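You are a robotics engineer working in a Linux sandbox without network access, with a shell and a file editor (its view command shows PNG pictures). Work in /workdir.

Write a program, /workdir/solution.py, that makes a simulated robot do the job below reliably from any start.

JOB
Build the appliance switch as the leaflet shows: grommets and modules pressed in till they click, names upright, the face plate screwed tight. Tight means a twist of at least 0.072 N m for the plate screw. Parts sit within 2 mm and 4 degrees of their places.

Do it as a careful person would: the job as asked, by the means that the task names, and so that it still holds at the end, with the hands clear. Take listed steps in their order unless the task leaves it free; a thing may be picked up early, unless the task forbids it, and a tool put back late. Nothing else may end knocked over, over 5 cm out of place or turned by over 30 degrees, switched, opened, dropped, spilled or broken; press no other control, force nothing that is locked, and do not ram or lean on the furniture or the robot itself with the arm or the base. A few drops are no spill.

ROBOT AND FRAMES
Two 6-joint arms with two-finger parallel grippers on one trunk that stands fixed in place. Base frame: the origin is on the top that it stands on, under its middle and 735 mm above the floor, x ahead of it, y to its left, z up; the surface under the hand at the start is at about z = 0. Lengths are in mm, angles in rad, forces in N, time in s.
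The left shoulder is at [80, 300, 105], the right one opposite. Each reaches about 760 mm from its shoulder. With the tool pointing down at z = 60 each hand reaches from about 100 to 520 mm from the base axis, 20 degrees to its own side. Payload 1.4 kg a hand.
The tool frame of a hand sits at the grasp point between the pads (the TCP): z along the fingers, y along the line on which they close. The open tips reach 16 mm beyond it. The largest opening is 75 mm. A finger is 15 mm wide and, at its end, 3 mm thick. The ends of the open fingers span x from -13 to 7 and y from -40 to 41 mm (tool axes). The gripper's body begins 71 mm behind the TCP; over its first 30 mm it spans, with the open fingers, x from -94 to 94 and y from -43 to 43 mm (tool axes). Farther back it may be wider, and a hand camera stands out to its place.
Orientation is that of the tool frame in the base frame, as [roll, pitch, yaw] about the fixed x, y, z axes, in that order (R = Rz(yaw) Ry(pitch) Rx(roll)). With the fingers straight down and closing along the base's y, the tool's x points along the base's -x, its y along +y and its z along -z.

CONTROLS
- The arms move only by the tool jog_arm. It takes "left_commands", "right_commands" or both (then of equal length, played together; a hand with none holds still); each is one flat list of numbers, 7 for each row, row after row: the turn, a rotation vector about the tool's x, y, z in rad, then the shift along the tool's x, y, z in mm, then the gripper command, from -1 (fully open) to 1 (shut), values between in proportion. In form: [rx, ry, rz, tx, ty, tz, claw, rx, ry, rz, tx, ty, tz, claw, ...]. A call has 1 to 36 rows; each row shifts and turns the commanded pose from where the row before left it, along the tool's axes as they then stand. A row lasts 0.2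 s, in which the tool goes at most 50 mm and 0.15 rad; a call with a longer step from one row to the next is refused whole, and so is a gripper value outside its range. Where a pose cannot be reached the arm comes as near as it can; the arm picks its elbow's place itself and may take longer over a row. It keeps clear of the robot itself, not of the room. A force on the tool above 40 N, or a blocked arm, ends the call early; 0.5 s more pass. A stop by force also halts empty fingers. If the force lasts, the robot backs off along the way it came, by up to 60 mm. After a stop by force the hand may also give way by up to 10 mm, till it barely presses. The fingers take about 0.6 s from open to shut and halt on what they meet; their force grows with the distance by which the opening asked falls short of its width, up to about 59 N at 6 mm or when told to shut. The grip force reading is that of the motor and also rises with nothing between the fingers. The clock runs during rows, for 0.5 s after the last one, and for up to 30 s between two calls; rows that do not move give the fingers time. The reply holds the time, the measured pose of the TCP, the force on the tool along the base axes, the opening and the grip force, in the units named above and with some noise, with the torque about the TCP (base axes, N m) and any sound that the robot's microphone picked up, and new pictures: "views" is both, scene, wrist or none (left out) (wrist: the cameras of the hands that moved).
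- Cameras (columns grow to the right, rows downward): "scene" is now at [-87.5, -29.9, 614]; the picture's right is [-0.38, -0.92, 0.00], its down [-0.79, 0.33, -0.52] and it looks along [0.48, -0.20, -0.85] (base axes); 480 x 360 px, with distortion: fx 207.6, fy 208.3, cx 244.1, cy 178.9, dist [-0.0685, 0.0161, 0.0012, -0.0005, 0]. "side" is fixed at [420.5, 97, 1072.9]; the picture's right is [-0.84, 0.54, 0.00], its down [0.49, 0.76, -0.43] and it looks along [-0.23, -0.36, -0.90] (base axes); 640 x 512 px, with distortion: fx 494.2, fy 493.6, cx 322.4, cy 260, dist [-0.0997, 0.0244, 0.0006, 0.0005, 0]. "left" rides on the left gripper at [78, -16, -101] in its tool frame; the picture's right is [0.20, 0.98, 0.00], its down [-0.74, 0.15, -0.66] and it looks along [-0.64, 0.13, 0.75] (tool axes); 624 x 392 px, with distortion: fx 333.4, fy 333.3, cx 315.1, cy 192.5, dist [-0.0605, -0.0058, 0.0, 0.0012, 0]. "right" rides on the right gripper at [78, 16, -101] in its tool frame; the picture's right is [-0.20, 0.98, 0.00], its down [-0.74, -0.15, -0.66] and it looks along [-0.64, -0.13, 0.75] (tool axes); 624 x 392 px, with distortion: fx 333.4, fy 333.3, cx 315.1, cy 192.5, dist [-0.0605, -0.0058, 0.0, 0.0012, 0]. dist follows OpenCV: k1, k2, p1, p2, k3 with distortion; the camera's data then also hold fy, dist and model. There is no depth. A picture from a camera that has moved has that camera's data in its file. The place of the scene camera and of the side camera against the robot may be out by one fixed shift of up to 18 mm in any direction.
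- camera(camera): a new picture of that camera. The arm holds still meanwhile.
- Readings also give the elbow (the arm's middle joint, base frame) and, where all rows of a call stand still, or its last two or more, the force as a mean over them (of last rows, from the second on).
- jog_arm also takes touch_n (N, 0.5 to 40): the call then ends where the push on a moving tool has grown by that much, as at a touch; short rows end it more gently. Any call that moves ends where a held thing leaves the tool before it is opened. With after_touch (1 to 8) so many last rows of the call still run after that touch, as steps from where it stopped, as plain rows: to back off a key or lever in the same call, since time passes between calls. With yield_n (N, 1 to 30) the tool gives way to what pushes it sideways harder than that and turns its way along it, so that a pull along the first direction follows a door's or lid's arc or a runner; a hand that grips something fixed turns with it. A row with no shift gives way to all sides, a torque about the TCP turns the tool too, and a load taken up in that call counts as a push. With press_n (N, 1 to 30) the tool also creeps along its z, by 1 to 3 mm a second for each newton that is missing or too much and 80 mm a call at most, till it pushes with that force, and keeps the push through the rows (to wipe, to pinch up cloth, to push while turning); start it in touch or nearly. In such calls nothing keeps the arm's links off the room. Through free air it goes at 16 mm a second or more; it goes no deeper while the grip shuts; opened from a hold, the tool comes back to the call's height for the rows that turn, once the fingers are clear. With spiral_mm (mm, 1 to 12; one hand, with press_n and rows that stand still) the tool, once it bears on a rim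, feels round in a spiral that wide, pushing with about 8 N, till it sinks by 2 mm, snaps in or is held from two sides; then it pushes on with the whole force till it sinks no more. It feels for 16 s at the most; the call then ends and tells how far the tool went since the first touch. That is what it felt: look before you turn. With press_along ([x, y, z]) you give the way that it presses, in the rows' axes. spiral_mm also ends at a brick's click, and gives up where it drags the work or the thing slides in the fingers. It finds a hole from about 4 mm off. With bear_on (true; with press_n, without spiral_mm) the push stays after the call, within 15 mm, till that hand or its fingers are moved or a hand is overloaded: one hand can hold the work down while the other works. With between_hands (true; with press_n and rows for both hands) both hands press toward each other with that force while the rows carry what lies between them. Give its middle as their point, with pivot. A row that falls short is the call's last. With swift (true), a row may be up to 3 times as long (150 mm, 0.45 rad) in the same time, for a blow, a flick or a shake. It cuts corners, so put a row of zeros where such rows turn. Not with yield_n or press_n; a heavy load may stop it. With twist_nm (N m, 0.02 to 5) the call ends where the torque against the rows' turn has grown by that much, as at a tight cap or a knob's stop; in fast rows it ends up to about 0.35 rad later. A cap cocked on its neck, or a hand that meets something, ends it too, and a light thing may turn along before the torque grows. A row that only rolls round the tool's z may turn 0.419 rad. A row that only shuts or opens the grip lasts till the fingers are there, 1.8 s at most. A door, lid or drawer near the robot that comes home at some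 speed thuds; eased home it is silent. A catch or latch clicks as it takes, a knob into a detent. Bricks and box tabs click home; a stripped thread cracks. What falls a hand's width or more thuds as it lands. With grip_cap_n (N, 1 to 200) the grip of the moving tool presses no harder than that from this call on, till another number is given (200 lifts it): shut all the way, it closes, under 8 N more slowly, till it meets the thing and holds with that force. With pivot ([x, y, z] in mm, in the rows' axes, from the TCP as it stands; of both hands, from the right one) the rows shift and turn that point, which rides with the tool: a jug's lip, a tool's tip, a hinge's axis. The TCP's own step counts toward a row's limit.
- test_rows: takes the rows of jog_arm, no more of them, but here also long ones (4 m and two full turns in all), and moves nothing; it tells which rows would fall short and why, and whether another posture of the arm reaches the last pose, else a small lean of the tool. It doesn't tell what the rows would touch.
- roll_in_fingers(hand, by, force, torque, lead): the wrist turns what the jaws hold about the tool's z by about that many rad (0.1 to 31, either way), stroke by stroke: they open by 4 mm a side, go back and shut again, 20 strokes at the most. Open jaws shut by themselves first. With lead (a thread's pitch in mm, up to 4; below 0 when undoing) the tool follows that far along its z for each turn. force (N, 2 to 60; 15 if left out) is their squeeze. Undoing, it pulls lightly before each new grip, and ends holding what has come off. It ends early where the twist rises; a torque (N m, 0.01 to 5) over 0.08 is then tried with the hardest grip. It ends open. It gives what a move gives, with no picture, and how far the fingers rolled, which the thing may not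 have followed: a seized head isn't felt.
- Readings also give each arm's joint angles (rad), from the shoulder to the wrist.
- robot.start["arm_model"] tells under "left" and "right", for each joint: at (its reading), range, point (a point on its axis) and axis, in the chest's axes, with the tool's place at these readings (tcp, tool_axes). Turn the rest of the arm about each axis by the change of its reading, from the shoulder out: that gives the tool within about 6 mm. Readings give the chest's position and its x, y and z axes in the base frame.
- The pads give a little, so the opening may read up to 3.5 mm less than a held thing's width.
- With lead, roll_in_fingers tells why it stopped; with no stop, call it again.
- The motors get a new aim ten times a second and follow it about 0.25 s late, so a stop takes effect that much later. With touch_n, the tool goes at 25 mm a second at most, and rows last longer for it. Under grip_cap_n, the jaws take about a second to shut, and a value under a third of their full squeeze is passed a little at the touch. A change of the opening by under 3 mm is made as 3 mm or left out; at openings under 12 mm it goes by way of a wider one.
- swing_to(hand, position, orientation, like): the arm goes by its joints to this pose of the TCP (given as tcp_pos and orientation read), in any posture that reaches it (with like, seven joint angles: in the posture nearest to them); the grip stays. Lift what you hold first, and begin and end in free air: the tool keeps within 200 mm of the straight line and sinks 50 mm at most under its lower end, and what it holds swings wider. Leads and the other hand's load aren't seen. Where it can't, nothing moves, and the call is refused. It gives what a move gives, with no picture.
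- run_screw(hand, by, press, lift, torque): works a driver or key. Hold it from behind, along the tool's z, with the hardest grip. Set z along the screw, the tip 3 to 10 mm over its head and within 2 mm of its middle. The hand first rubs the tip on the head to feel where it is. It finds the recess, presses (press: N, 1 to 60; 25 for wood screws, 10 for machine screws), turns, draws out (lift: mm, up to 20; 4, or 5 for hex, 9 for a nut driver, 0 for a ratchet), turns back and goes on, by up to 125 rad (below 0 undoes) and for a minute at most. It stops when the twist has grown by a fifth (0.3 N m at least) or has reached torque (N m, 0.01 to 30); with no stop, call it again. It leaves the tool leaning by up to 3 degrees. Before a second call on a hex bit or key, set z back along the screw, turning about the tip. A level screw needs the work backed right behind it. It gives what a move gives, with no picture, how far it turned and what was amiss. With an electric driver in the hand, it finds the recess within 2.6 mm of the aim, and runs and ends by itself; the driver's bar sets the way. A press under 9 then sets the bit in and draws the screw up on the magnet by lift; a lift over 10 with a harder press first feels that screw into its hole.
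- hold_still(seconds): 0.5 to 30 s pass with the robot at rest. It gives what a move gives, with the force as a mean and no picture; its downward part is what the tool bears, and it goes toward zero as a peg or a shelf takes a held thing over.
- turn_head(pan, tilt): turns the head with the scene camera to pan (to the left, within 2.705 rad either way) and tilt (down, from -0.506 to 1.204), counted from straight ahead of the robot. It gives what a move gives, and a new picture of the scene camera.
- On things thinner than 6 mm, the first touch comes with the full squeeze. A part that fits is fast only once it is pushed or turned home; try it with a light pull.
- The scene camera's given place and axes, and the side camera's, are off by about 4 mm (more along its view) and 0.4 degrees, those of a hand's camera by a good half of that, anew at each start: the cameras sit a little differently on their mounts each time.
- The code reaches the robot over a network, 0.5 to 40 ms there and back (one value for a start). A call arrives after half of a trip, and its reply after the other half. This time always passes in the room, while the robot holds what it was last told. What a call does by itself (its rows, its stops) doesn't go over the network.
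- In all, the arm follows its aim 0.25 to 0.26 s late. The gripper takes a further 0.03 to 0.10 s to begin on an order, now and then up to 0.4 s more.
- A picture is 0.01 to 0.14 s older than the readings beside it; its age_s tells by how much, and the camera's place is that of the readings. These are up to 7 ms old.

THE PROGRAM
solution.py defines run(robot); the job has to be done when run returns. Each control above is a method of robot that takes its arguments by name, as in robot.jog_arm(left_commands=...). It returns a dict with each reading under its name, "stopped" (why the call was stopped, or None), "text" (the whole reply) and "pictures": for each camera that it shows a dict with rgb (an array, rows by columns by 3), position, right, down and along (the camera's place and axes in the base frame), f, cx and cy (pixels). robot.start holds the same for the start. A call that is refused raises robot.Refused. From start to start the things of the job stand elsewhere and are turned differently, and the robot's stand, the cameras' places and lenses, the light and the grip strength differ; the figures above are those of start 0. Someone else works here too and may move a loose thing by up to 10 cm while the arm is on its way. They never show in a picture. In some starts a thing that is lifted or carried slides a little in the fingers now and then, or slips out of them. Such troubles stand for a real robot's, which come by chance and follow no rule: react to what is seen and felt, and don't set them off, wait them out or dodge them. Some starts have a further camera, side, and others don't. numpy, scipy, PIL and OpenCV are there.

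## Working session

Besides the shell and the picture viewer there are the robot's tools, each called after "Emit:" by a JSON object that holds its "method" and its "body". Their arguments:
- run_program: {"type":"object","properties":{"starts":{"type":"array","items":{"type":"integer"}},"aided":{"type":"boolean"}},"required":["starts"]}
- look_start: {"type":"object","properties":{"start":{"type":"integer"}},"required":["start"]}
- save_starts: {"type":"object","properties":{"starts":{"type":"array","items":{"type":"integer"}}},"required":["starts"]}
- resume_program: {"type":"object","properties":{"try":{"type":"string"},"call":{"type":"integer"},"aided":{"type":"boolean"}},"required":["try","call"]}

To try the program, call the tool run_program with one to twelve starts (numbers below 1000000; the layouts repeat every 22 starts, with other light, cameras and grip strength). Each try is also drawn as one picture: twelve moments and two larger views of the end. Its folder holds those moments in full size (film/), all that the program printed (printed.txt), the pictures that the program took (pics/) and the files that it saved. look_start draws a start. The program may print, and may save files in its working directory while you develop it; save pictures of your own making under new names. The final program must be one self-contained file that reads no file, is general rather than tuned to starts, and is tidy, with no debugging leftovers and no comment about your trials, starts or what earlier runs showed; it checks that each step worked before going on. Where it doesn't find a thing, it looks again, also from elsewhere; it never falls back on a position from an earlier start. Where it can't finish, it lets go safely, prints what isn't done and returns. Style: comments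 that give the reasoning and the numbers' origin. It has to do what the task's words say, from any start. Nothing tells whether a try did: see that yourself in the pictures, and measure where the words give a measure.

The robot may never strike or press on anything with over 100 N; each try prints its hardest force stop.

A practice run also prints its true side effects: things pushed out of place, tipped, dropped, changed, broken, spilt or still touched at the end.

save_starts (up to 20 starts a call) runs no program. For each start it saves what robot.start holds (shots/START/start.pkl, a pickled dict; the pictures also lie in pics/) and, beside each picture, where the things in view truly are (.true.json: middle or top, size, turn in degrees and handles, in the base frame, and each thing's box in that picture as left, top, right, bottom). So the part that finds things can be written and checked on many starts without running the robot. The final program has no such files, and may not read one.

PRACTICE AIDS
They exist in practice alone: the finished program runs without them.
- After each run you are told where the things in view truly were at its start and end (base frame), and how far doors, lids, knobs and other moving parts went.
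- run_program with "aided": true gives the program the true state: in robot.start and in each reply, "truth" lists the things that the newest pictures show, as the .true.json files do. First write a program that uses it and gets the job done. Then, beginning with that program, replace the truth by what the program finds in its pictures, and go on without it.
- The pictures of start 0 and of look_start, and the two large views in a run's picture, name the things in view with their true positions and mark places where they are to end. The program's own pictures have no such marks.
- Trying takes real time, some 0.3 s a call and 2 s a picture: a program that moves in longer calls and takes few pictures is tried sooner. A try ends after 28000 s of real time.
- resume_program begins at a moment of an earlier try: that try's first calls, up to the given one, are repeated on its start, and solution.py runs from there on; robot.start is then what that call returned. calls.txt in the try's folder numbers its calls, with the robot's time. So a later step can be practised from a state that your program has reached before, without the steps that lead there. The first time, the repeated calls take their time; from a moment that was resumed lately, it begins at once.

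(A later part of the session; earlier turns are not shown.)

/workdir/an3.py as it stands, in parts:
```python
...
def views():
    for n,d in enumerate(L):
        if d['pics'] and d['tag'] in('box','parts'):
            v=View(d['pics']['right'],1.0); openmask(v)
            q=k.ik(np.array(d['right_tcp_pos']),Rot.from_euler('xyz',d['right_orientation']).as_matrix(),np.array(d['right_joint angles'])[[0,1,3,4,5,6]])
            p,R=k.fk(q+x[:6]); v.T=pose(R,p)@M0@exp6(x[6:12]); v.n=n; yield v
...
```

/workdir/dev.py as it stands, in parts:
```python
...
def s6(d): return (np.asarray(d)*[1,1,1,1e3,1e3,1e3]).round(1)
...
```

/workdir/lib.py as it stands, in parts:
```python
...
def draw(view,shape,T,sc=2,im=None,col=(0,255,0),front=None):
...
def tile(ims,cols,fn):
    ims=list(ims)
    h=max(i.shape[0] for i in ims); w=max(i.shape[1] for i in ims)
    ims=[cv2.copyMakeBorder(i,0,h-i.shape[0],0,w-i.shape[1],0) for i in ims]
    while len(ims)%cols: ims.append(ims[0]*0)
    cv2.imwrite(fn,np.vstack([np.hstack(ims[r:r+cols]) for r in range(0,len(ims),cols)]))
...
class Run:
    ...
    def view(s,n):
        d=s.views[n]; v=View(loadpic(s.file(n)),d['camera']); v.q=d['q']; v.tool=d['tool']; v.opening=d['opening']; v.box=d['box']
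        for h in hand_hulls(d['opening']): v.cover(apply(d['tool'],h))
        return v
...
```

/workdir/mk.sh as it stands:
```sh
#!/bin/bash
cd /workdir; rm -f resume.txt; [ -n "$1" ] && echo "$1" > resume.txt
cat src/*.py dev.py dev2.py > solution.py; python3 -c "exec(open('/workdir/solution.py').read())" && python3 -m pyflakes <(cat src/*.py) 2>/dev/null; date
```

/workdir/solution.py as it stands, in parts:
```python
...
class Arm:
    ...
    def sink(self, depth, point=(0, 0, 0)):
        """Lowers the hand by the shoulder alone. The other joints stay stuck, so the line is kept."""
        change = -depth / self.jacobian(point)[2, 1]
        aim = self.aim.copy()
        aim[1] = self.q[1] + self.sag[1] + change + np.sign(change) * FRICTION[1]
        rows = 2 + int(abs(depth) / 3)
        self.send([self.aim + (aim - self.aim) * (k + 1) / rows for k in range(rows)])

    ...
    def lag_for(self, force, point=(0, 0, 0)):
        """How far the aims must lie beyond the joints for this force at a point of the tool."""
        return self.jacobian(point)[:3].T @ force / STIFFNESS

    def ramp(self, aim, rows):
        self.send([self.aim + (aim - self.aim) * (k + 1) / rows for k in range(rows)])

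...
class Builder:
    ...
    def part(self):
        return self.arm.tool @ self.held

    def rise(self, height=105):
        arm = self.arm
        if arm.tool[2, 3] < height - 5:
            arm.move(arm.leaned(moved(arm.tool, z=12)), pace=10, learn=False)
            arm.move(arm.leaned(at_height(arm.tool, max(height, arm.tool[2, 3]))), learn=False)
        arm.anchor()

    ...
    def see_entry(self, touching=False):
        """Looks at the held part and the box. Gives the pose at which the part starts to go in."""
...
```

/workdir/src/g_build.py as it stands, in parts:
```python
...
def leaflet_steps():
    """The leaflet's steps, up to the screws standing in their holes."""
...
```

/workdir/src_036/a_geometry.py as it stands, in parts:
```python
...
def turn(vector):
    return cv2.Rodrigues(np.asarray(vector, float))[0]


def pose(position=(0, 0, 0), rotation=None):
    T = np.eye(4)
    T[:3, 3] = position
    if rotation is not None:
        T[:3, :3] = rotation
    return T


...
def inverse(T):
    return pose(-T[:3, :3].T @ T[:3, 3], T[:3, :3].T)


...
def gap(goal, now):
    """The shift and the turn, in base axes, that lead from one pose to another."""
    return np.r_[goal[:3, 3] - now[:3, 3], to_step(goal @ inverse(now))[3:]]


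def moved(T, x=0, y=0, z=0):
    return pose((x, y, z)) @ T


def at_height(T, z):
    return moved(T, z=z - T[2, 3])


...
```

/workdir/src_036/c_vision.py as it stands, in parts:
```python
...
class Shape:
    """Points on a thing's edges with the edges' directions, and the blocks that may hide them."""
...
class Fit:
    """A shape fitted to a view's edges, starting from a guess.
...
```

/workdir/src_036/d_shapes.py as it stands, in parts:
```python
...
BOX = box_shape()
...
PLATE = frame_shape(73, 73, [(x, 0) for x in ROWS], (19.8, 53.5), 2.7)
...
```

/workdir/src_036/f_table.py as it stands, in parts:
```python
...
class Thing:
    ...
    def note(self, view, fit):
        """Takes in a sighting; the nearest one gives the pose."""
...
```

```bash
cd /workdir; awk '/== face plate/,/== left screw/' runs/039_start100/notes.txt | grep -v "  held \|insert done" | cut -c1-170 | head -120; cat src/e_eye.py | sed -n 60,170p
```

```text
[530 v139 811s] == face plate call 530
[530 v139 811s]   plan_grasp [425. -85.  20.] yaw 91 z [ 0. -0. -1.] aside 0 open 38 room 23.1
[533 v140 822s]   confirm face plate 0.91/0.6 [ 1.   0.5  1.8 13.7 -0.5  0.6] 
[533 v140 822s]   plan_grasp [426. -85.  21.] yaw 91 z [ 0. -0. -1.] aside 0 open 38 room 24.9
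[535 v141 824s]   confirm face plate 0.93/0.6 [-1.   1.3 -0.2 14.8 -2.6  3.4] 
[541 v142 829s]   confirm face plate 0.91/0.6 [-1.1  0.1  0.1 15.1  1.7  0.9] 
[542 v142 830s]   shut_on 23.50 57.60 held [ 0.5  0.  18.7] off 1.13
[545 v143 832s]   find_held 0.95 n1 [  0.   -0.2   0.3 -17.2  -0.1   1. ] 23.50
[545 v143 832s]   pick done
[556 v147 862s]   !! find_box_again the box is not to be found
[556 v147 862s]   !! see_box the box is not to be found [0.43, 0.43, 0.16, 0.13, 0.44, 0.19, 0.17, 0.25]
[559 v148 867s]   find_held 0.90 n1 [-0.   0.1  0.  -0.1 -0.9  0.8] 23.50
[570 v152 897s]   !! find_box_again the box is not to be found
[570 v152 897s]   !! see_box the box is not to be found [0.47, 0.44, 0.16, 0.13, 0.42, 0.19, 0.19, 0.25]
[573 v153 903s]   find_held 0.88 n1 [-0.   0.1  0.  -0.5 -0.6  0.9] 23.50
[575 v154 907s]   see_box [0.62, 0.58, 0.45, 0.33, 0.29] [  1.6  -0.4  -0.   -6.8 -16.7   0.3]
[579 v155 918s]   see_box [0.71, 0.74, 0.56, 0.62, 0.61] [ 1.2 -0.   0.5  9.2 -0.  -4.8]
[582 v156 925s]   see_box [0.67, 0.75, 0.6, 0.48, 0.71] [ 1.2 -0.9  0.5  8.4  0.6 -7.9]
[584 v157 930s]   see_box [0.6, 0.59, 0.59, 0.42, 0.62] [ 1.3 -0.1  0.  -3.4 -7.3  5.5]
[586 v157 937s]   line_up [  0.8   0.6   8.2   5.1 -31.9   2.6] shift [0. 0.]
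[588 v158 939s]   see_box [0.75, 0.77, 0.56, 0.73, 0.37] [ 0.8  0.2 -0.4  8.6  0.6 -5.7]
[588 v158 939s]   see_entry [ -0.2   1.3   1.7 -11.   -9.4  13.9]
[590 v159 942s]   see_box [0.76, 0.79, 0.58, 0.27, 0.32] [ 0.6  0.6 -0.6 12.5  1.1 -7.8]
[590 v159 942s]   see_entry [ -0.1   1.3   1.6 -10.8  -9.   13.8]
[593 v159 947s]   enter on the rim 0
[595 v160 948s]   see_box [0.58, 0.6, 0.32, 0.34, 0.33] [  2.2  -0.3  -0.2  -9.6 -18.5  -4.9]
[597 v161 953s]   see_box [0.74, 0.74, 0.56, 0.45, 0.67] [ 1.2 -0.5  0.5  9.1  1.5 -9.2]
[605 v162 975s]   see_box [0.8] [ 1.  -0.3  0.2  9.1  1.1 -7.8]
[612 v163 991s]   see_box [0.79] [ 1.  -0.6  0.6  6.8  1.5 -7.4]
[613 v163 994s]   line_up [  0.7   0.2   7.6   8.7 -27.8  -0.2] shift [0. 0.]
[615 v164 996s]   see_box [0.67, 0.79, 0.79, 0.22, 0.23] [ 0.3 -0.5 -0.2 12.7  3.7 -8.6]
[615 v164 996s]   see_entry [ 0.1  0.1 -0.3 -2.5  3.3  2.4]
[617 v165 999s]   see_box [0.78, 0.78, 0.61, 0.23, 0.2] [ 0.3  0.9 -0.6 14.3  2.7 -7.9]
[617 v165 999s]   see_entry [ 0.2  0.2 -0.4 -1.1  4.4  2.2]
[620 v165 1004s]   enter on the rim 0
[622 v166 1006s]   see_box [0.67, 0.68, 0.4, 0.48, 0.49] [ 0.2 -1.8  1.9 -3.2 -0.5 -5.2]
[625 v167 1013s]   see_box [0.56, 0.81, 0.66, 0.77, 0.3] [  1.3  -1.1   0.3   5.2  -3.  -11. ]
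[629 v168 1023s]   see_box [0.55, 0.79, 0.63, 0.46, 0.72] [ 1.1 -1.2  0.5  4.4  1.2 -9.6]
[629 v168 1023s]   line_up [  0.5   0.6   8.1   0.7 -32.5  -1.6] shift [-0.33  0.3 ]
[631 v169 1027s]   see_box [0.73, 0.76, 0.76, 0.76, 0.26] [ 0.8 -0.5 -0.1  7.4 -0.5 -7.5]
[631 v169 1027s]   see_entry [-0.   0.1  0.2 -5.3  4.4 -1.4]
[633 v170 1030s]   see_box [0.79] [ 0.6  1.3 -0.4 13.4  0.2 -7. ]
[633 v170 1030s]   see_entry [-0.   0.2  0.1 -6.3  4.6 -0. ]
[636 v170 1033s]   enter on the rim 0
[638 v171 1035s]   see_box [0.71, 0.77, 0.3, 0.35, 0.36] [ 1.5 -0.3  0.7  6.3 -5.5 -7.1]
[640 v172 1040s]   see_box [0.59, 0.79, 0.62, 0.65, 0.43] [  1.1  -1.1   0.6   7.3  -0.1 -10.4]
[642 v173 1044s]   see_box [0.61, 0.62, 0.65, 0.65, 0.47] [  1.   -1.6   1.8   2.9 -12.1  -9.9]
[645 v174 1052s]   see_box [0.56, 0.58, 0.6, 0.59, 0.5] [  1.2  -2.4   2.6 -14.  -20.6   5.4]
[648 v174 1062s]   line_up [  0.6  -0.7   8.1   7.2 -26.   -2.4] shift [ 0.06 -0.63]
[650 v175 1063s]   see_box [0.77, 0.78, 0.78, 0.78, 0.3] [ 0.9 -0.  -0.1 12.  -3.  -8.6]
[650 v175 1063s]   see_entry [ -2.   -1.4   1.2 -22.   -4.   14.1]
[652 v176 1066s]   see_box [0.78, 0.75, 0.75, 0.3, 0.56] [ 0.7  1.1 -0.2 18.4 -1.8 -7.7]
[652 v176 1066s]   see_entry [ -2.1  -1.1   0.7 -21.   -1.2  13.6]
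[652 v176 1066s]   !! enter it keeps standing on the rim
[662 v176 1082s]   put_back done
[666 v178 1088s]   plan_grasp [425. -82.  19.] yaw 91 z [ 0. -0. -1.] aside 0 open 38 room 22.8
[668 v179 1092s]   confirm face plate 0.89/0.6 [ 1.2 -0.4  1.9 13.8 -0.3 -0.9] 
[668 v179 1092s]   plan_grasp [426. -82.  21.] yaw 91 z [ 0. -0. -1.] aside 0 open 38 room 24.7
[670 v180 1093s]   confirm face plate 0.87/0.6 [-0.4 -0.3  0.7 16.2 -3.6 -0.4] 
[676 v181 1099s]   confirm face plate 0.92/0.6 [-0.6  0.1 -0.8 15.  -0.3  1.8] 
[682 v182 1104s]   confirm face plate 0.91/0.6 [ 0.3  0.2 -0.2 15.3 -1.6 -0.2] 
[688 v183 1108s]   confirm face plate 0.91/0.6 [-0.6 -0.1 -0.1 14.1  0.8  0.3] 
[689 v183 1110s]   shut_on 23.50 57.90 held [-1.3  0.  19.9] off 1.85
[692 v184 1112s]   find_held 0.91 n1 [  0.    0.1   0.  -14.9  -1.1   3.5] 23.50
[692 v184 1112s]   pick done
[694 v185 1116s]   see_box [0.54, 0.65, 0.32, 0.57, 0.27] [  2.6  -0.4   0.1  -4.7 -27.8  -3. ]
[699 v186 1129s]   see_box [0.65, 0.68, 0.52, 0.52, 0.55] [  1.1  -1.    1.4   7.4  -9.9 -10.2]
[706 v187 1148s]   see_box [0.57, 0.75, 0.59, 0.45, 0.71] [ 1.4 -0.9  0.5  8.6 -1.1 -8.3]
[714 v188 1168s]   see_box [0.79] [ 1.1 -0.2  0.4  9.9 -0.7 -8.1]
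[715 v188 1172s]   line_up [  1.4   1.2   7.9  -5.8 -38.    1.8] shift [0.47 0.62]
[717 v189 1173s]   see_box [0.7, 0.73, 0.73, 0.64, 0.42] [ 0.8 -0.4 -0.   6.4 -1.4 -7.1]
[717 v189 1173s]   see_entry [  0.8   0.8   1.  -11.3 -10.3   0.5]
[719 v190 1176s]   see_box [0.66, 0.71, 0.6, 0.5, 0.56] [ 0.5  1.5 -0.3 15.1 -0.5 -5.4]
[719 v190 1176s]   see_entry [  0.7   0.9   1.  -16.   -8.2   0.2]
[722 v190 1181s]   enter on the rim 0
[724 v191 1183s]   see_box [0.65, 0.78, 0.38, 0.34, 0.37] [ 1.2 -1.2  0.3  3.4  1.6 -9.3]
[732 v192 1204s]   see_box [0.62, 0.77, 0.57, 0.61, 0.44] [ 1.4 -0.6  0.6 10.  -2.9 -7.1]
[732 v192 1204s]   line_up [  0.4  -0.1   8.1  -5.1 -28.3  -2.9] shift [-0.89 -0.16]
[734 v193 1208s]   see_box [0.74, 0.76, 0.76, 0.69, 0.25] [ 0.6 -0.  -0.6  8.7  1.4 -2.6]
[734 v193 1208s]   see_entry [-0.2 -0.8  0.8 -7.1  2.6 -4. ]
[736 v194 1211s]   see_box [0.73, 0.73, 0.56, 0.7, 0.23] [ 0.7  1.3 -0.6 15.7 -0.3 -4.3]
[736 v194 1211s]   see_entry [ -0.   -0.3   0.4 -10.3   6.8  -2.5]
[739 v194 1216s]   enter on the rim 0
[741 v195 1217s]   see_box [0.73, 0.71, 0.32, 0.33, 0.55] [ 0.3 -1.3  2.1 -5.5  8.7  2.1]
[744 v196 1225s]   see_box [0.52, 0.73, 0.7, 0.39, 0.34] [ 1.3 -0.7  0.3  9.7  2.  -6.2]
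[748 v197 1235s]   see_box [0.56, 0.77, 0.65, 0.67, 0.41] [ 1.5 -0.8  0.2  7.1  1.1 -6.5]
[750 v198 1240s]   see_box [0.73, 0.71, 0.6, 0.33, 0.59] [ 1.  -0.7  0.   3.8  3.1 -4.8]
[750 v198 1240s]   line_up [  2.1  -0.4   8.3   5.3 -24.8  -0.3] shift [ 0.85 -0.54]
[752 v199 1243s]   see_box [0.72, 0.75, 0.75, 0.69, 0.22] [ 0.5  0.  -0.3  6.7  1.6 -4.7]
[752 v199 1243s]   see_entry [ 1.5 -0.6  0.4 -3.8 12.3  1.8]
[754 v200 1246s]   see_box [0.72, 0.72, 0.72, 0.27, 0.2] [ 0.3  0.5 -0.1 13.6 -2.  -7.3]
[754 v200 1246s]   see_entry [ 1.8 -0.1 -0.2 -5.9 17.   3.3]
[757 v200 1251s]   enter on the rim 0
[759 v201 1252s]   see_box [0.64, 0.71, 0.28, 0.36, 0.38] [ 0.9 -0.   0.3  6.6  2.6 -3.9]
[764 v202 1265s]   see_box [0.76, 0.74, 0.58, 0.58, 0.33] [ 0.9 -0.4  0.2  7.1  1.6 -5.1]
[766 v203 1269s]   see_box [0.68, 0.71, 0.57, 0.45, 0.66] [  0.9  -2.4   2.   -4.4 -13.4 -11.4]
[777 v207 1299s]   !! find_box_again the box is not to be found
[777 v207 1299s]   !! see_box the box is not to be found [0.6, 0.43, 0.15, 0.14, 0.46, 0.18, 0.19, 0.26]
[780 v208 1305s]   find_held 0.92 n1 [ 0.   0.1  0.  -0.3 -0.2  0.4] 23.50
[782 v209 1309s]   see_box [0.54, 0.67, 0.38, 0.32, 0.49] [ -0.5  -3.7   2.  -18.9  17.3   0.1]
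[796 v213 1346s]   !! find_box_again the box is not to be found
[796 v213 1346s]   !! see_box the box is not to be found [0.55, 0.14, 0.56, 0.24, 0.36, 0.33, 0.26, 0.18]
[799 v214 1352s]   find_held 0.91 n1 [-0.1  0.1  0.   1.3 -1.3 -0.1] 23.50
[801 v215 1356s]   see_box [0.63, 0.65, 0.35, 0.49, 0.5] [ 0.4 -0.4  1.7 14.   7.2 -2.1]
[815 v219 1394s]   !! find_box_again the box is not to be found
[815 v219 1394s]   !! see_box the box is not to be found [0.59, 0.13, 0.59, 0.26, 0.29, 0.17, 0.32, 0.24]
[823 v219 1407s]   put_back done
[827 v221 1412s]   plan_grasp [424. -83.  20.] yaw 91 z [ 0. -0. -1.] aside 0 open 38 room 23.0
[829 v222 1416s]   confirm face plate 0.87/0.6 [ 0.8 -0.4  1.7 14.1 -0.8  0.9] 
[829 v222 1416s]   plan_grasp [425. -83.  21.] yaw 91 z [ 0. -0. -1.] aside 0 open 38 room 24.7
[831 v223 1417s]   confirm face plate 0.88/0.6 [-0.2 -0.6 -0.3 14.1 -3.4  1.2] 
[834 v224 1420s]   confirm face plate 0.88/0.6 [-0.3 -0.2  0.  13.5  0.4 -0.1] 
[835 v224 1421s]   shut_on 23.50 57.90 held [-0.6 -0.  19.4] off -0.78
[838 v225 1423s]   find_held 0.93 n1 [  0.    0.5  -0.2 -15.4   0.3   3. ] 23.50
[838 v225 1423s]   pick done
[849 v229 1452s]   !! find_box_again the box is not to be found
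[849 v229 1452s]   !! see_box the box is not to be found [0.59, 0.59, 0.15, 0.13, 0.31, 0.25, 0.36, 0.21]
[852 v230 1458s]   find_held 0.91 n1 [-0.   0.1  0.1 -0.5 -1.   0.2] 23.50
[854 v231 1462s]   see_box [0.63, 0.65, 0.72, 0.68, 0.35] [ 0.1  1.1  1.4 -1.6 12.7 -2.5]
[856 v232 1466s]   see_box [0.58, 0.67, 0.27, 0.55, 0.58] [ 1.6  1.4  0.4 28.1 -1.7 -5.9]
    def sight_box(self, view):
        """Fits the box, whose many parallel edges are easily confused: it tries out how the hand
        may be turned against its reading until nearly every edge fits."""
        turns = itertools.product((0, -0.04, 0.04), (0, -0.04, 0.04), (0, -0.04, 0.04, -0.08, 0.08))
        wrist, fits = self.arm.tool @ pose((-44, 0, -168)), []
        for turned in sorted(turns, key=np.linalg.norm):
            guess = wrist @ pose(rotation=turn(turned)) @ inverse(wrist) @ self.box
            fits.append(Fit(view, BOX, guess, [8] * 3 + [0.05] * 3, (12, 8, 6, 4, 3, 2)))
            if fits[-1].match > 0.95:
                break
        fit = max(fits, key=lambda fit: fit.match)
        if fit.match < CLEAR:
            fit = find_box(view, self.box)
        if fit:
            if apart(fit.pose, self.box) > 35:      # it has been moved: the earlier pictures are void
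                self.box, self.sightings = None, [seen for seen in self.sightings if seen[0] is None]
            self.note_box(view, fit)

    def seek_box(self):
        """Looks for the box from one place after another, first straight ahead of the arm."""
        for bearing, reach in itertools.product((0, -0.4, 0.4, -0.8, 0.8), (270, 190)):
            self.arm.travel(hand_at(*(self.arm.axis + reach * heading(bearing)), 150, bearing), 130)
            view = self.look()
            fit = find_box(view, flat(*(self.arm.axis + (reach + 10) * heading(bearing))))
            if fit:
                return self.note_box(view, fit)
        raise Failed("the box is not to be found")

    def find_box_again(self, shape):
        """For a box that has been moved, with all that is in it by now."""
        for place in ((-110, 0, 150, 0), (-40, -60, 150, -1.4), (-40, 60, 150, 1.4)):
            self.arm.travel(self.arm.drawn_in(self.box @ hand_at(*place), self.arm.ring), 130)
            view = self.look()
            fit = max((Fit(view, shape, T, [5] * 3 + [0.02] * 3, (10, 8, 6, 4, 3, 2)) for T in
                       [self.box] + box_places(view, shape, self.box)), key=lambda fit: fit.match)
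            if fit.match > 0.68 and fit.shown > 0.3:
                self.box = flat(*fit.pose[:2, 3], 0, yaw_of(fit.pose))
                return
        raise Failed("the box is not to be found")

    def note_fingers(self):
        """Takes the camera's seat from the open fingers, before another background if need be."""
        arm = self.arm
        for bearing in (-0.9, -0.5, 0.3, None):
            view, edges = View(self.picture(), self.mount), finger_edges(arm.opening, self.mount[:3, 3])
            fit = max((Fit(view, edges, pose(shift), [3] * 3 + [0.005] * 3)
                       for shift in itertools.product((-4, 0, 4), repeat=3)), key=lambda fit: fit.match)
            if fit.match > CLEAR:
                self.note(view, Fit(view, edges, fit.pose, [3] * 3 + [0.005] * 3), None, [0.1] * 3 + [1e-3] * 3)
                return self.solve()
            if bearing is not None:
                arm.travel(hand_at(*(arm.axis + 220 * heading(bearing)), 150, bearing), 130)
        raise Failed("the fingers do not show well enough to calibrate by")

    def note_box(self, view, fit):
        self.box = fit.pose if self.box is None else self.box
        self.note(view, fit, view.q, [0.4] * 3 + [2.5e-3] * 3)
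        self.solve()

    def solve(self):
        box = np.eye(4) if self.box is None else self.box
        # Joints are out by up to some degrees, the wrist's most; the camera's seat by 3 mm and a
        # third of a degree. An offset of the first joint does no harm, as it turns all alike.
        spread = np.array([0.002, 0.02, 0.02, 0.04, 0.03, 0.05] + [3] * 3 + [0.006] * 3)

        def misses(x):
            mount, out = MOUNT @ from_step(x[6:12]), [x[:12] / spread]
            for q, seen, weights in self.sightings:
                thing = np.eye(4) if q is None else (
                    inverse(self.arm.chain.forward(q + x[:6])[0]) @ flat(x[12], x[13], 0, x[14]))
                out.append(weights @ to_step(inverse(seen) @ inverse(mount) @ thing))
            return np.concatenate(out)

        x = np.r_[self.arm.offsets, to_step(inverse(MOUNT) @ self.mount), box[:2, 3], yaw_of(box)]
        x = optimize.least_squares(misses, x, x_scale=np.r_[spread, 5, 5, 0.02],
                                   loss="soft_l1", f_scale=2.0, max_nfev=15).x
        self.arm.offsets, self.mount = x[:6], MOUNT @ from_step(x[6:12])
        if self.box is not None:
            self.box = flat(x[12], x[13], 0, x[14])


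def box_places(view, shape, box):
    """Where a box may be that has been pushed by up to 10 cm and turned a little."""
    return [T for _, T in search(view, shape, box, 110, np.arange(-0.6, 0.61, 0.04), 3, 3, 0)]


def find_box(view, around):
    """Finds the empty box with a camera that may still be tilted by some degrees from its reading."""
    camera, fits = view.camera, []
    for pitch, roll in itertools.product(np.radians([-4, 0, 4]), repeat=2):
        view.camera = pose(camera[:3, 3], turn([roll, pitch, 0]) @ camera[:3, :3])
        for _, T in search(view, BOX, around, 130, np.radians(np.arange(-45, 45, 3)), cell=4, least=0):
            # The box is nearly square; its top is the side with the red stripe.
            T = max((T @ flat(yaw=k * np.pi / 2) for k in range(4)), key=lambda T: redness(view, T))
            fit = Fit(view, BOX, T, [20] * 3 + [0.1] * 3, (14, 10, 8, 6, 4, 3, 2))
            fit.pose = camera @ inverse(view.camera) @ fit.pose
            fits.append(fit)
    view.camera = camera
    fits = [fit for fit in fits if fit.match > CLEAR and fit.shown > 0.4 and redness(view, fit.pose) > 0.5]
    return max(fits, key=lambda fit: fit.match, default=None)


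def redness(view, box):
    """The share of the stripe's places in view that are red."""
    points = np.array([(94, y, 20) for y in range(-96, 97, 4)], float)
    points = points[~BOX.hides(points, apply(inverse(box), view.camera[:3, 3]))]
    colours = view.colours(apply(box, points)) if len(points) else np.zeros((0, 3))
    red = colours[:, 0] - colours[:, 1] > 2 * abs(colours[:, 1] - colours[:, 2]) + 0.06
    return red.sum() / max(len(colours), 4)
```

```bash
cd /workdir; cat > t83.py <<'E'
from t13 import *
r=Run(sys.argv[1]); ims=[]
steps=leaflet_steps(); built=BOX
for s in steps[:12]: built=Shape((built,np.eye(4)),(s.kind.shape,s.seat))
for n in map(int,sys.argv[2:]):
    v=r.view(n); d=r.views[n]
    front=Shape((PLATE,d['part'])) if 'part' in d else None
    f=Fit(v,built,d['box'],[1.5]*3+[.006]*3,(6,4,3,2),front)
    print(n,f.match,f.shown,s6(gap(f.pose,d['box'])))
    ims.append(draw(v,built,f.pose,1.5,front=front))
tile(ims,2,'v/a.png')
E
python3 t83.py 039_start100 144 145 154 163; cat src/c_vision.py
```

```text
144 0.520618556701031 0.23178016726403824 [  0.7  -1.8   1.2 -17.5 -10.    5.8]
145 0.47368421052631576 0.5871446229913473 [-0.6 -1.5  0.6  5.7  6.1 -4.6]
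154 0.6161616161616161 0.23655913978494625 [  1.6  -0.4  -0.   -6.8 -16.7   0.3]
163 0.7945205479452054 0.2664233576642336 [ 1.  -0.6  0.6  6.8  1.5 -7.4]


# ---------------------------------------------------------------------------------------------
# Seeing: shapes are lists of edge points, laid over a picture and fitted to its edges
# ---------------------------------------------------------------------------------------------

class Shape:
    """Points on a thing's edges with the edges' directions, and the blocks that may hide them."""

    def __init__(self, *parts):
        self.points, self.along, self.facing = (np.zeros((0, 3)) for _ in range(3))
        self.blocks = []                            # (pose, half size)
        for shape, T in parts:
            self.add(apply(T, shape.points), shape.along @ T[:3, :3].T, shape.facing @ T[:3, :3].T)
            self.blocks += [(T @ B, half) for B, half in shape.blocks]

    def add(self, points, along, facing=(0, 0, 0)):
        self.points = np.vstack([self.points, points])
        self.along = np.vstack([self.along, np.broadcast_to(along, points.shape)])
        self.facing = np.vstack([self.facing, np.broadcast_to(facing, points.shape)])

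    def line(self, a, b, count, trim=1.5, facing=(0, 0, 0)):
        """The ends are left out: corners are rounded and blurred."""
        a, b = np.array(a, float), np.array(b, float)
        length = np.linalg.norm(b - a)
        way, piece = (b - a) / length, (length - 2 * trim) / count
        self.add(a + np.outer(trim + (np.arange(count) + 0.5) * piece, way), way * piece, facing)

    def rectangle(self, x, y, z, half_x, half_y, spacing):
        corners = [(x + a * half_x, y + b * half_y, z) for a, b in ((-1, -1), (1, -1), (1, 1), (-1, 1))]
        for a, b, half in zip(corners, corners[1:] + corners[:1], (half_x, half_y) * 2):
            self.line(a, b, max(2, round(2 * half / spacing)))

    def circle(self, x, y, z, radius, count, front_only=False):
        angle = np.arange(count) * 2 * np.pi / count
        out = np.c_[np.cos(angle), np.sin(angle), np.zeros(count)]
        self.add(np.array([x, y, z]) + radius * out, np.cross([0, 0, 0.3 * radius], out), out * front_only)

    def block(self, xs, ys, zs):
        spans = np.array([xs, ys, zs], float)
        self.blocks.append((pose(spans.mean(1)), abs(spans[:, 1] - spans[:, 0]) / 2))

    def hides(self, points, eye):
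        """Which points lie behind a block. Blocks are taken 0.15 mm smaller to spare their edges."""
        hidden = np.zeros(len(points), bool)
        for B, half in self.blocks:
            back = inverse(B)
            start = apply(back, points)
            ray = apply(back, eye) - start + 1e-9
            a, b = (0.15 - half - start) / ray, (half - 0.15 - start) / ray
            hidden |= np.maximum(np.minimum(a, b).max(1), 0) < np.minimum(np.maximum(a, b).min(1), 1)
        return hidden

    def seen_from(self, eye):
        return ~self.hides(self.points, eye) & (((eye - self.points) * self.facing).sum(1) >= 0)


class View:
    """A picture, the camera's pose, and what stands in front of the things."""

    def __init__(self, picture, camera):
        self.image = picture["rgb"].astype(np.float32) / 255
        self.focal = np.array([picture["f"], picture.get("fy", picture["f"])])
        self.centre = np.array([picture["cx"], picture["cy"]])
        self.lens = np.array(picture.get("dist", np.zeros(5)), float)
        self.camera = camera
        self.free = np.ones(self.image.shape[:2], np.uint8)

    def pixels(self, points):
        """Where points given in the camera's frame show (OpenCV's lens model)."""
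        xy = points[..., :2] / np.maximum(points[..., 2:], 1.0)
        x, y = xy[..., :1], xy[..., 1:]
        r2 = np.minimum(x * x + y * y, 2.5)         # the model folds back far outside the picture
        k1, k2, p1, p2, k3 = self.lens
        skew = np.concatenate([2 * p1 * x * y + p2 * (r2 + 2 * x * x),
                               p1 * (r2 + 2 * y * y) + 2 * p2 * x * y], -1)
        return (xy * (1 + r2 * (k1 + r2 * (k2 + r2 * k3))) + skew) * self.focal + self.centre

    def project(self, points):
        return self.pixels(apply(inverse(self.camera), points))

    def cover(self, points, margin=3):
        """Marks the outline of these points, grown by margin pixels, as not to be used."""
        hull = cv2.convexHull(np.clip(self.project(points), -3000, 3000).round().astype(np.int32))
        cv2.fillConvexPoly(self.free, hull, 0)
        cv2.polylines(self.free, [hull], True, 0, 2 * margin)

    def show_brass(self):
        """Redraws the picture with brass light and all that is grey dark, the fingers included.
        The ratio of yellow to blue is free of the shades and highlights that hide brass's outline."""
        logs = np.log(cv2.GaussianBlur(self.image, (0, 0), 0.6) + 0.02)
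        yellow = cv2.morphologyEx(logs[..., :2].mean(2) - logs[..., 2], cv2.MORPH_CLOSE, np.ones((5, 5), np.uint8))
        self.image = np.dstack([np.clip(yellow - np.percentile(yellow, 25), 0, 0.4) + 0.3] * 3).astype(np.float32)
        self.free[:] = 1

    def is_free(self, pixels, border=3):
        u, v = np.moveaxis(np.clip(pixels, -1, 9999).round().astype(int), -1, 0)
        rows, columns = self.free.shape
        inside = (u >= border) & (u < columns - border) & (v >= border) & (v < rows - border)
        return inside & (self.free[v * inside, u * inside] > 0)

    def sample(self, pixels):
        grid = pixels.reshape(len(pixels), -1, 2).astype(np.float32)
        values = cv2.remap(self.image, grid, None, cv2.INTER_CUBIC, borderMode=cv2.BORDER_REPLICATE)
        return values.reshape(*pixels.shape[:-1], 3)

    def colours(self, points):
        """The colours at those of the points that show."""
        pixels = self.project(points)
        return self.sample(pixels)[self.is_free(pixels)]

    def visible(self, shape, T, front=None):
        """The numbers of the shape's points that show, with the shape at T."""
        eye, points = self.camera[:3, 3], apply(T, shape.points)
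        shown = self.is_free(self.project(points)) & shape.seen_from(apply(inverse(T), eye))
        if front is not None:
            shown &= ~front.hides(points, eye)
        return np.nonzero(shown)[0]

    def edges(self, points, along, reach):
        """For each edge point: the normal, the nearest clear edge within reach pixels along that
        normal, and that edge's contrast."""
        pixels = self.project(points)
        tangent = self.project(points + along / 2) - self.project(points - along / 2)
        normal = tangent[:, ::-1] * [1, -1] / (np.linalg.norm(tangent, axis=1, keepdims=True) + 1e-9)
        steps = np.arange(-reach - 1.5, reach + 1.51, 0.5)
        profile = self.sample(pixels[:, None, None] + normal[:, None, None] * steps[:, None, None]
                              + tangent[:, None, None] * np.linspace(-0.4, 0.4, 5)[:, None]).mean(2)
        slope = np.linalg.norm(profile[:, 2:] - profile[:, :-2], axis=2)
        peak = (slope[:, 1:-1] > slope[:, :-2]) & (slope[:, 1:-1] >= slope[:, 2:])
        contrast = peak * slope[:, 1:-1] / (np.linalg.norm(profile[:, 2:-2], axis=2) + 0.1)
        steps = steps[2:-2]
        best = (np.minimum(contrast, 0.2) * np.exp(-0.5 * (steps / (0.6 * reach)) ** 2)).argmax(1)
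        each = np.arange(len(points))
        a, b, c = (slope[each, best + k] for k in range(3))
        shift = steps[best] + 0.25 * (a - c) / np.minimum(a - 2 * b + c, -1e-6)   # parabola's top
        return normal, pixels + normal * np.clip(shift, -reach, reach)[:, None], contrast[each, best]


class Fit:
    """A shape fitted to a view's edges, starting from a guess.

    spread holds the guess's standard deviations (three shifts, three turns, the shape's axes).
    The result: pose; known, the inverse covariance that the edges alone give; shown, the share of
    the shape's edge points that are in view; match, the share of those that lie on an edge.
    """

    def __init__(self, view, shape, guess, spread, reaches=(6, 4, 3, 2), front=None):
        self.pose, self.known, self.match = guess, np.zeros((6, 6)), 0.0
        prior = np.diag(1 / np.square(spread))
        nudges = np.array([0.01] * 3 + [1e-4] * 3)
        for reach in reaches:
            shown = view.visible(shape, self.pose, front)
            eye = apply(inverse(self.pose), view.camera[:3, 3])
            self.shown = len(shown) / max(1, shape.seen_from(eye).sum())
            if len(shown) < 6:
                self.match = 0.0
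                return
            points = shape.points[shown]
            normal, found, contrast = view.edges(apply(self.pose, points),
                                                 shape.along[shown] @ self.pose[:3, :3].T, reach)

            def misses(T):
                return ((view.project(apply(T, points)) - found) * normal).sum(1)

            for _ in range(3):
                miss = misses(self.pose)
                J = np.transpose([misses(self.pose @ from_step(step)) - miss
                                  for step in np.diag(nudges)]) / nudges
                # An edge is good to about 0.4 px; faint and far-off ones count for less.
                weight = np.clip((contrast - 0.015) / 0.08, 0, 1) / (1 + (miss / (0.2 * reach)) ** 2) / 0.4 ** 2
                self.known = J.T @ (J * weight[:, None])
                pull = J.T @ (weight * miss) + prior @ to_step(inverse(guess) @ self.pose)
                self.pose = self.pose @ from_step(-np.linalg.solve(self.known + prior, pull))
            self.match = np.mean((abs(misses(self.pose)) < 0.9) & (contrast > 0.025))


def search(view, shape, around, radius, yaws, cell=1.5, count=1, least=0.15):
    """Tries the shape at all places within radius of a pose, in that pose's plane, and turned by
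    all yaws. Gives the best places' (score, pose), where 1 is an edge under every point.

    The picture is redrawn as seen from above for each height at which the shape has level edges.
    Edge directions are kept as complex numbers of twice their angle, so that dark-to-light and
    light-to-dark agree and crossing edges count against a place.
    """
    level = abs(shape.along[:, 2]) < 0.3 * np.linalg.norm(shape.along, axis=1)
    points, along = shape.points[level], shape.along[level]
    heights = np.round(points[:, 2] / cell) * cell
    rim, half = int(np.linalg.norm(points[:, :2], axis=1).max() / cell) + 1, int(radius / cell)
    steps, size = np.arange(-half - rim, half + rim + 1) * cell, 2 * half + 1
    fields = {}
    for height in set(heights):
        pixels = view.project(apply(around, np.stack(np.broadcast_arrays(steps[:, None], steps, height), -1)))
        top = cv2.GaussianBlur(np.sqrt(np.maximum(view.sample(pixels), 0)), (0, 0), 0.7)
        slope = (cv2.Sobel(top, -1, 0, 1) + 1j * cv2.Sobel(top, -1, 1, 0)).astype(np.complex64)
        field = (slope ** 2).sum(2) / ((abs(slope) ** 2).sum(2) + 0.15 ** 2) * view.is_free(pixels)
        fields[height] = ndimage.gaussian_filter(field, 0.6)
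    eye = apply(inverse(around), view.camera[:3, 3])
    scores = np.zeros((len(yaws), size, size), np.float32)
    for score, yaw in zip(scores, yaws):
        seen = shape.seen_from(apply(flat(yaw=-yaw), eye))[level]
        cells = np.round(apply(flat(yaw=yaw), points[seen])[:, :2] / cell).astype(int) + rim
        phases = -np.exp(-2j * (np.arctan2(along[seen, 1], along[seen, 0]) + yaw)) / seen.sum()
        for (i, j), height, phase in zip(cells, heights[seen], phases.astype(np.complex64)):
            score += (fields[height][i:i + size, j:j + size] * phase).real
    best = scores.max(0)
    peaks = np.argwhere((best == ndimage.maximum_filter(best, int(16 / cell) | 1)) & (best > least))
    return [(best[i, j], around @ flat((i - half) * cell, (j - half) * cell, 0, yaws[scores[:, i, j].argmax()]))
            for i, j in sorted(peaks, key=lambda peak: -best[tuple(peak)])[:count]]
```

View /workdir/v/a.png

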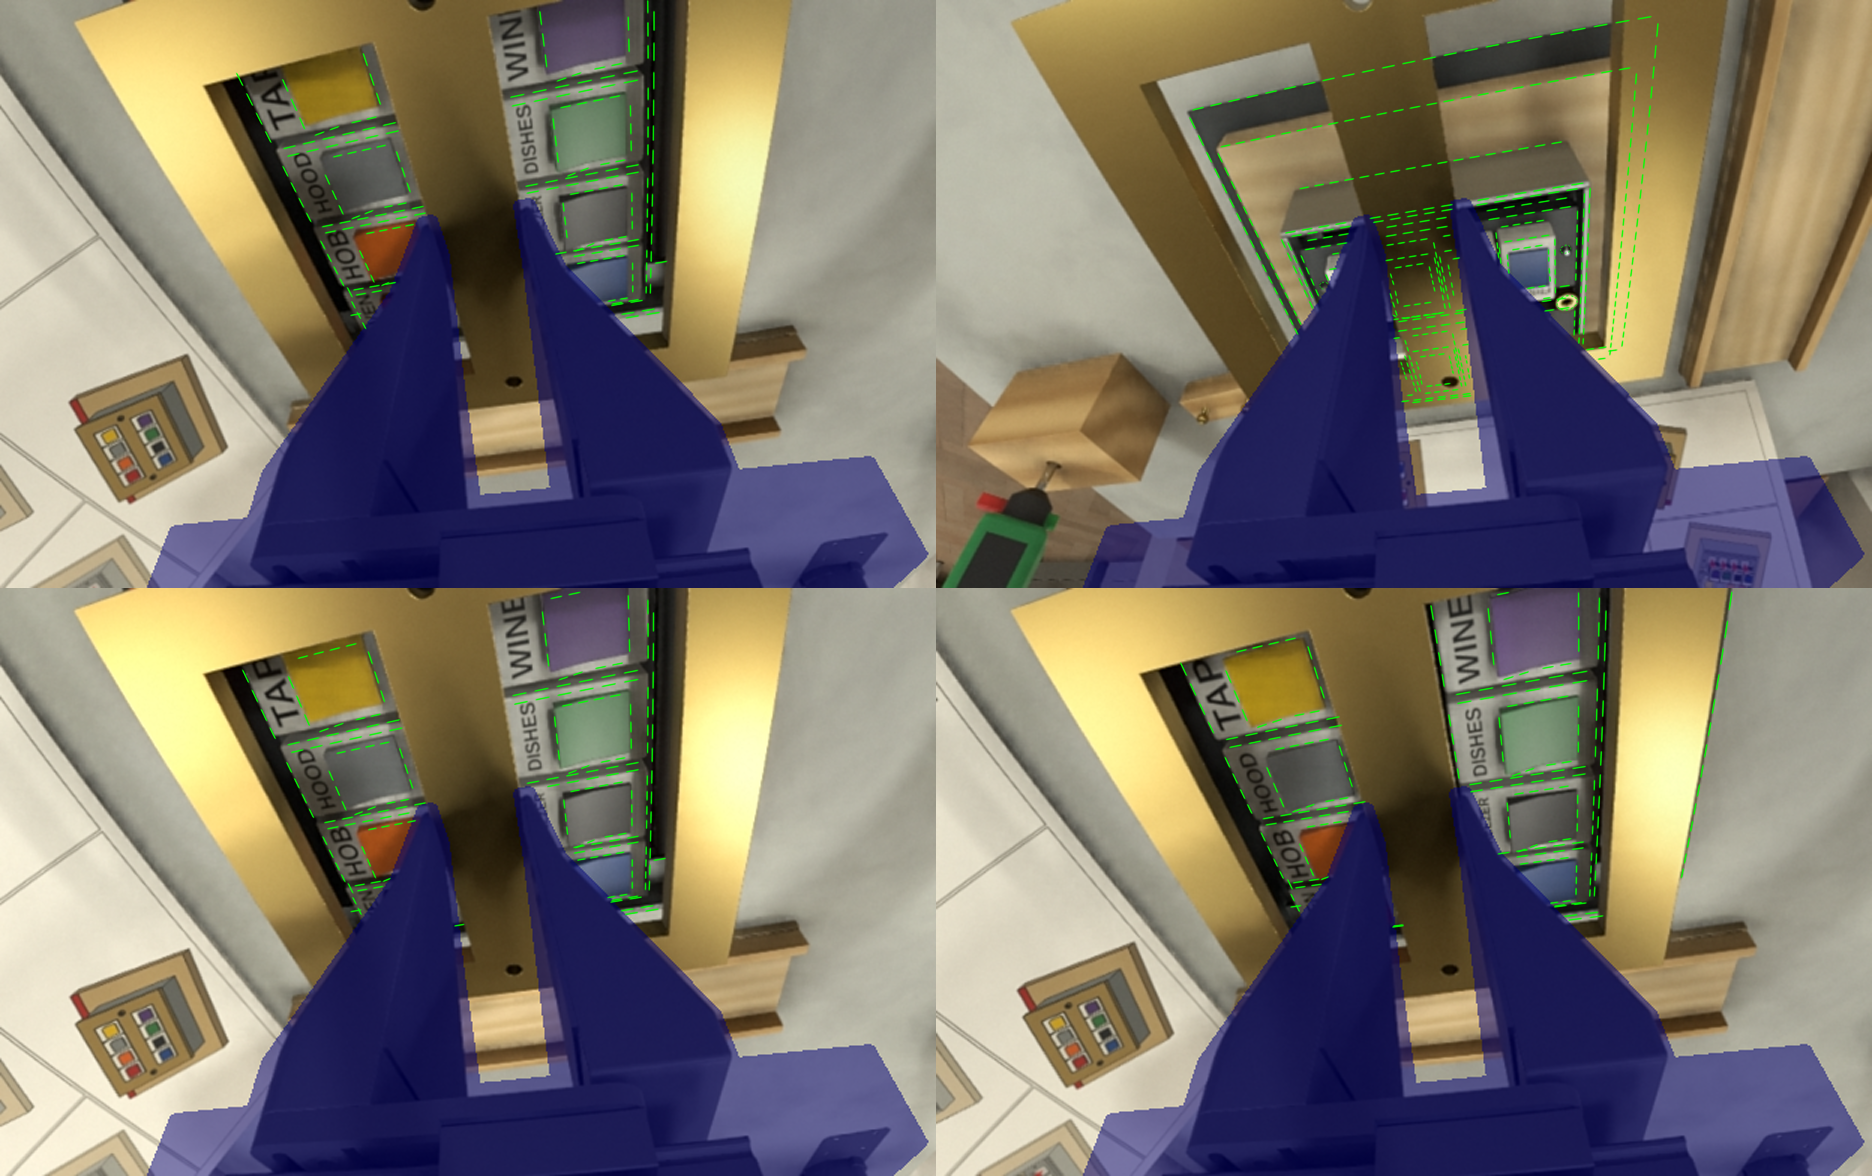

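```bash
cd /workdir; cat > t84.py <<'E'
from t13 import *
steps=leaflet_steps(); built=BOX
for s in steps[:12]: built=Shape((built,np.eye(4)),(s.kind.shape,s.seat))
for run in sys.argv[1:]:
  r=Run(run); k=0
  for n,d in enumerate(r.views):
    if d.get('step')!='face plate': continue
    k+=1
    if k>9: break
    v=r.view(n); front=Shape((PLATE,d['part']))
    def best(gs,sp,rs,reaches=(6,4,3,2)): return max((Fit(v,built,T,[sp]*3+[rs]*3,reaches,front) for T in gs),key=lambda f:f.match)
    a=best([d['box']],1.5,.006)
    t0=time.time()
    b=best([moved(d['box'],x,y) for x in(0,-2,2) for y in(0,-2,2)],1.5,.006,(4,3,2,2))
    t1=time.time()-t0
    wrist=d['tool']@pose((-44,0,-168))
    c=best([wrist@pose(rotation=turn([x,y,0]))@inverse(wrist)@d['box'] for x in(0,-.009,.009) for y in(0,-.009,.009)],1.5,.008,(4,3,2,2))
    seat=at_height(steps[12].seat,steps[12].entry)
    print(run[-3:],n,' | '.join(f'{f.match:.2f} {s6(gap(d["part"],f.pose@seat))[[0,1,2,5]]}' for f in(a,b,c)),round(t1,1))
E
python3 t84.py 039_start100 039_start97 039_start107 037_start93
```

```text
100 144 0.52 [-0.9  1.1 12.7 -9.6] | 0.72 [-2.3  3.  12.5  3.7] | 0.71 [-2.3  3.  12.4  4.2] 1.2
100 149 0.54 [ -0.9  -0.4  14.2 -10.5] | 0.70 [-1.3  1.6 13.6 -0.6] | 0.69 [-2.3  1.4 14.   5. ] 1.3
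100 154 0.62 [-0.9 -1.6 12.4 -1.9] | 0.67 [-1.7  0.8 11.1  2.9] | 0.71 [-1.7  0.9 10.9  4.4] 1.2
100 155 0.71 [0.  1.2 7.6 0.3] | 0.73 [0.1 1.1 7.6 0.2] | 0.74 [-0.   1.1  7.6  0.4] 1.2
100 156 0.67 [ 1.  -0.1  8.7 -3.2] | 0.75 [0.8 1.3 8.2 1.6] | 0.75 [0.8 1.2 8.2 1.8] 1.2
100 157 0.60 [  1.5  -1.9   8.6 -10.6] | 0.75 [0.9 0.1 8.3 3.2] | 0.75 [0.9 0.  8.3 3. ] 1.2
100 158 0.75 [-0.2  1.3  1.7 13.9] | 0.74 [-0.1  1.2  1.7 13.3] | 0.74 [-0.1  1.2  1.7 13.3] 1.2
100 159 0.76 [-0.1  1.3  1.6 13.8] | 0.76 [-0.1  1.2  1.6 13.1] | 0.75 [-0.1  1.2  1.6 13.2] 1.2
100 160 0.58 [ 0.  -0.3 13.1  8.5] | 0.73 [-0.9  2.2 11.6  9.5] | 0.74 [-0.9  2.3 11.4 10.8] 1.2
t97 132 0.68 [-1.5  0.7  9.1  7.5] | 0.68 [-1.5  0.7  9.1  7.6] | 0.68 [-1.5  0.8  9.1  7.7] 1.2
t97 133 0.75 [ 0.7 -0.9  7.7  0.3] | 0.74 [ 0.7 -0.9  7.8 -0.6] | 0.73 [ 0.7 -0.9  7.8 -0.6] 1.2
t97 134 0.80 [1.4 1.2 8.2 4.6] | 0.78 [1.4 1.2 8.2 3.9] | 0.78 [1.4 1.2 8.2 3.9] 1.2
t97 135 0.72 [1.  0.1 8.5 1.5] | 0.69 [1.1 2.8 8.5 1.1] | 0.69 [ 1.1  0.1  8.6 -1.2] 1.2
t97 136 0.70 [ 0.3 -0.6  0.4  1.1] | 0.67 [ 0.2 -0.5  0.3 -1.2] | 0.67 [ 0.3 -0.5  0.4  1. ] 1.1
t97 137 0.70 [ 0.3 -0.6  0.3  2. ] | 0.70 [ 0.3 -0.5  0.3  1.8] | 0.71 [ 0.3 -0.7  0.3  1.3] 1.3
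t97 138 0.68 [ 1.4  1.5 13.   2.2] | 0.58 [ 2.  -0.  15.8 -4.3] | 0.67 [ 1.5  1.5 13.1  0.5] 1.2
t97 139 0.72 [ 0.8 -0.1  8.6  4.4] | 0.68 [0.7 2.5 8.6 5.2] | 0.67 [ 0.9 -0.4  9.1 -1. ] 1.2
t97 140 0.73 [-0.1 -0.7  0.6  2.2] | 0.73 [-0.1 -0.7  0.6  2. ] | 0.73 [-0.1 -0.7  0.6  2.1] 1.2
107 136 0.71 [-1.   1.3  9.1 -1.4] | 0.69 [-0.8  1.   9.6  3.1] | 0.73 [-1.   1.4  9.  -1.7] 1.2
107 137 0.68 [ 1.  -1.3  8.4 -2.7] | 0.69 [ 1.8 -3.3 11.8 -1.7] | 0.72 [ 1.8 -3.3 11.9 -2.1] 1.2
107 138 0.72 [0.9 0.7 8.  1.8] | 0.69 [0.9 0.7 8.1 2. ] | 0.71 [0.9 0.5 8.2 3.4] 1.2
107 139 0.74 [ 1.3 -0.3  8.6 -0.3] | 0.73 [ 1.3 -0.3  8.6 -0.7] | 0.73 [ 1.3 -0.3  8.6 -0.4] 1.3
107 140 0.81 [ 0.3 -0.8  1.   0.9] | 0.82 [ 0.3 -0.8  1.   0.8] | 0.82 [ 0.3 -0.8  1.   0.9] 1.3
107 141 0.71 [ 0.  -0.3  0.1 -3.7] | 0.79 [ 0.4 -0.7  1.  -0.3] | 0.79 [ 0.4 -0.8  1.   0. ] 1.1
107 142 0.76 [ 1.5  0.9 13.   3.5] | 0.76 [ 1.5  1.  13.   3.5] | 0.75 [ 1.5  1.  13.   3.6] 1.1
107 143 0.77 [1.3 0.9 7.9 4. ] | 0.76 [1.4 0.8 8.  4.5] | 0.76 [1.4 0.8 8.1 4.7] 1.2
107 144 0.73 [ 1.   0.5  8.1 -3.3] | 0.73 [ 1.   0.5  8.1 -3.3] | 0.72 [ 1.   0.5  8.1 -3.3] 1.2
t93 129 0.67 [-2.1  0.3 10.4  3.9] | 0.69 [-2.   0.3 10.4  4.3] | 0.68 [-2.1  0.1 10.4  6.5] 1.2
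t93 130 0.70 [ 0.9 -0.2  8.5  0.7] | 0.68 [ 0.9 -0.1  8.5 -0.4] | 0.68 [ 0.9 -0.1  8.5 -0.3] 1.1
t93 131 0.71 [-0.2 -0.6  0.9 -2.4] | 0.69 [-0.2 -0.6  0.9 -2.2] | 0.71 [-0.2 -0.9  0.9 -0.8] 1.3
t93 132 0.70 [-0.1 -0.5  0.8 -3. ] | 0.72 [-0.2 -0.9  0.8 -1. ] | 0.71 [-0.1 -0.5  0.8 -3.5] 1.2
t93 133 0.66 [-0.6  0.6 10.9 -1.7] | 0.67 [-0.4  3.4 10.9  3.3] | 0.66 [-0.4  3.4 10.9  3.3] 1.1
t93 134 0.65 [1.1 1.  9.2 6.8] | 0.67 [1.1 3.9 9.1 8.1] | 0.65 [1.2 1.4 9.1 2.4] 1.2
t93 135 0.69 [ 1.  -0.7  8.6 -5.9] | 0.70 [ 1.  -0.6  8.6 -6.9] | 0.70 [ 1.  -0.6  8.6 -7. ] 1.2
t93 136 0.70 [ 0.2 -1.1  0.8 -7.6] | 0.72 [ 0.2 -1.4  1.  -6.3] | 0.72 [ 0.2 -1.3  0.9 -7.5] 1.2
t93 137 0.67 [ 0.3  1.8  0.8 -3.4] | 0.69 [ 0.2 -1.1  0.9 -8.9] | 0.69 [ 0.3  1.8  0.9 -3.3] 1.2
```

```bash
cd /workdir; grep "== face plate" runs/039_start{97,100,103,106,107}/notes.txt runs/037_start{88,93}/notes.txt; cat > dev6.py <<'E'

# ---- rub experiment
def enter(self, entry, depth):
    arm, step, foot = self.arm, self.step, self.held[:3, 3]
    arm.sink(self.part()[2, 3] - entry[2, 3] + depth + step.kind.inside + 2.5, foot)
    entry = self.see_entry(touching=True)
    off = gap(self.part(), entry)
    if off[2] < -step.kind.inside and np.linalg.norm(off[3:5]) < 0.035:
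        note('in at once'); 
    else:
        start = self.part(); rest = arm.aim.copy()
        note('lag', (arm.aim-arm.q-arm.sag)*1e3)
        for k in range(14):
            force = (0.6 + 0.2 * k) * (-1) ** k
            arm.ramp(rest + arm.lag_for([force, 0, -1.5], foot), 4 + k // 2)
            note('   rub %.1f' % force, s6(gap(self.part(), start)), np.array(arm.reply['right_ft_force']))
            if (self.part() - start)[2, 3] < -2: break
        arm.ramp(rest, 4)
        entry = self.see_entry(touching=True)
    step.misses += 1
    step.shift = np.array([[0.6,0],[-0.6,0],[0,0.3],[1.2,0],[-1.2,0],[0,1.2],[0,-1.2],[0,0],[0,0]][step.misses-1],float)
    self.rise()
    if step.misses == 8: raise SystemExit
Builder.enter = enter
E
./mk.sh "039_start97|face plate|face plate"; sed -i 's/raise SystemExit/raise ValueError("end")/' dev6.py; cat dev6.py >> solution.py; grep -n "inside" src/f_table.py
```

```text
runs/039_start97/notes.txt:[466 v127 717s] == face plate call 466
runs/039_start100/notes.txt:[530 v139 811s] == face plate call 530
runs/039_start103/notes.txt:[468 v129 713s] == face plate call 468
runs/039_start106/notes.txt:[620 v122 751s] == face plate call 620
runs/039_start107/notes.txt:[479 v131 724s] == face plate call 479
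runs/037_start88/notes.txt:[508 v125 815s] == face plate call 508
runs/037_start93/notes.txt:[462 v123 680s] == face plate call 462
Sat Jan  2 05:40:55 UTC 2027
18:    It counts as in its hole once it shows inside below the rim: about half as deep as it goes freely.
21:    def __init__(self, name, shape, size, turns, lies=(0.0,), width=None, tips=None, inside=2.2, clicks=False):
23:        self.width, self.tips, self.inside, self.clicks = width, tips, inside, clicks
39:PLATES = Kind("face plate", PLATE, (146, 146, THICK), 2, (RAILS, 0.0), width=24.4, tips=3.5, inside=1.3)
40:SCREWS = Kind("screw", SCREW, (9, 9, 20), ROUND, width=9, tips=13.5, inside=1.5)
280:    """The least distance of the points from the blocks; below 0 where they are inside."""
```

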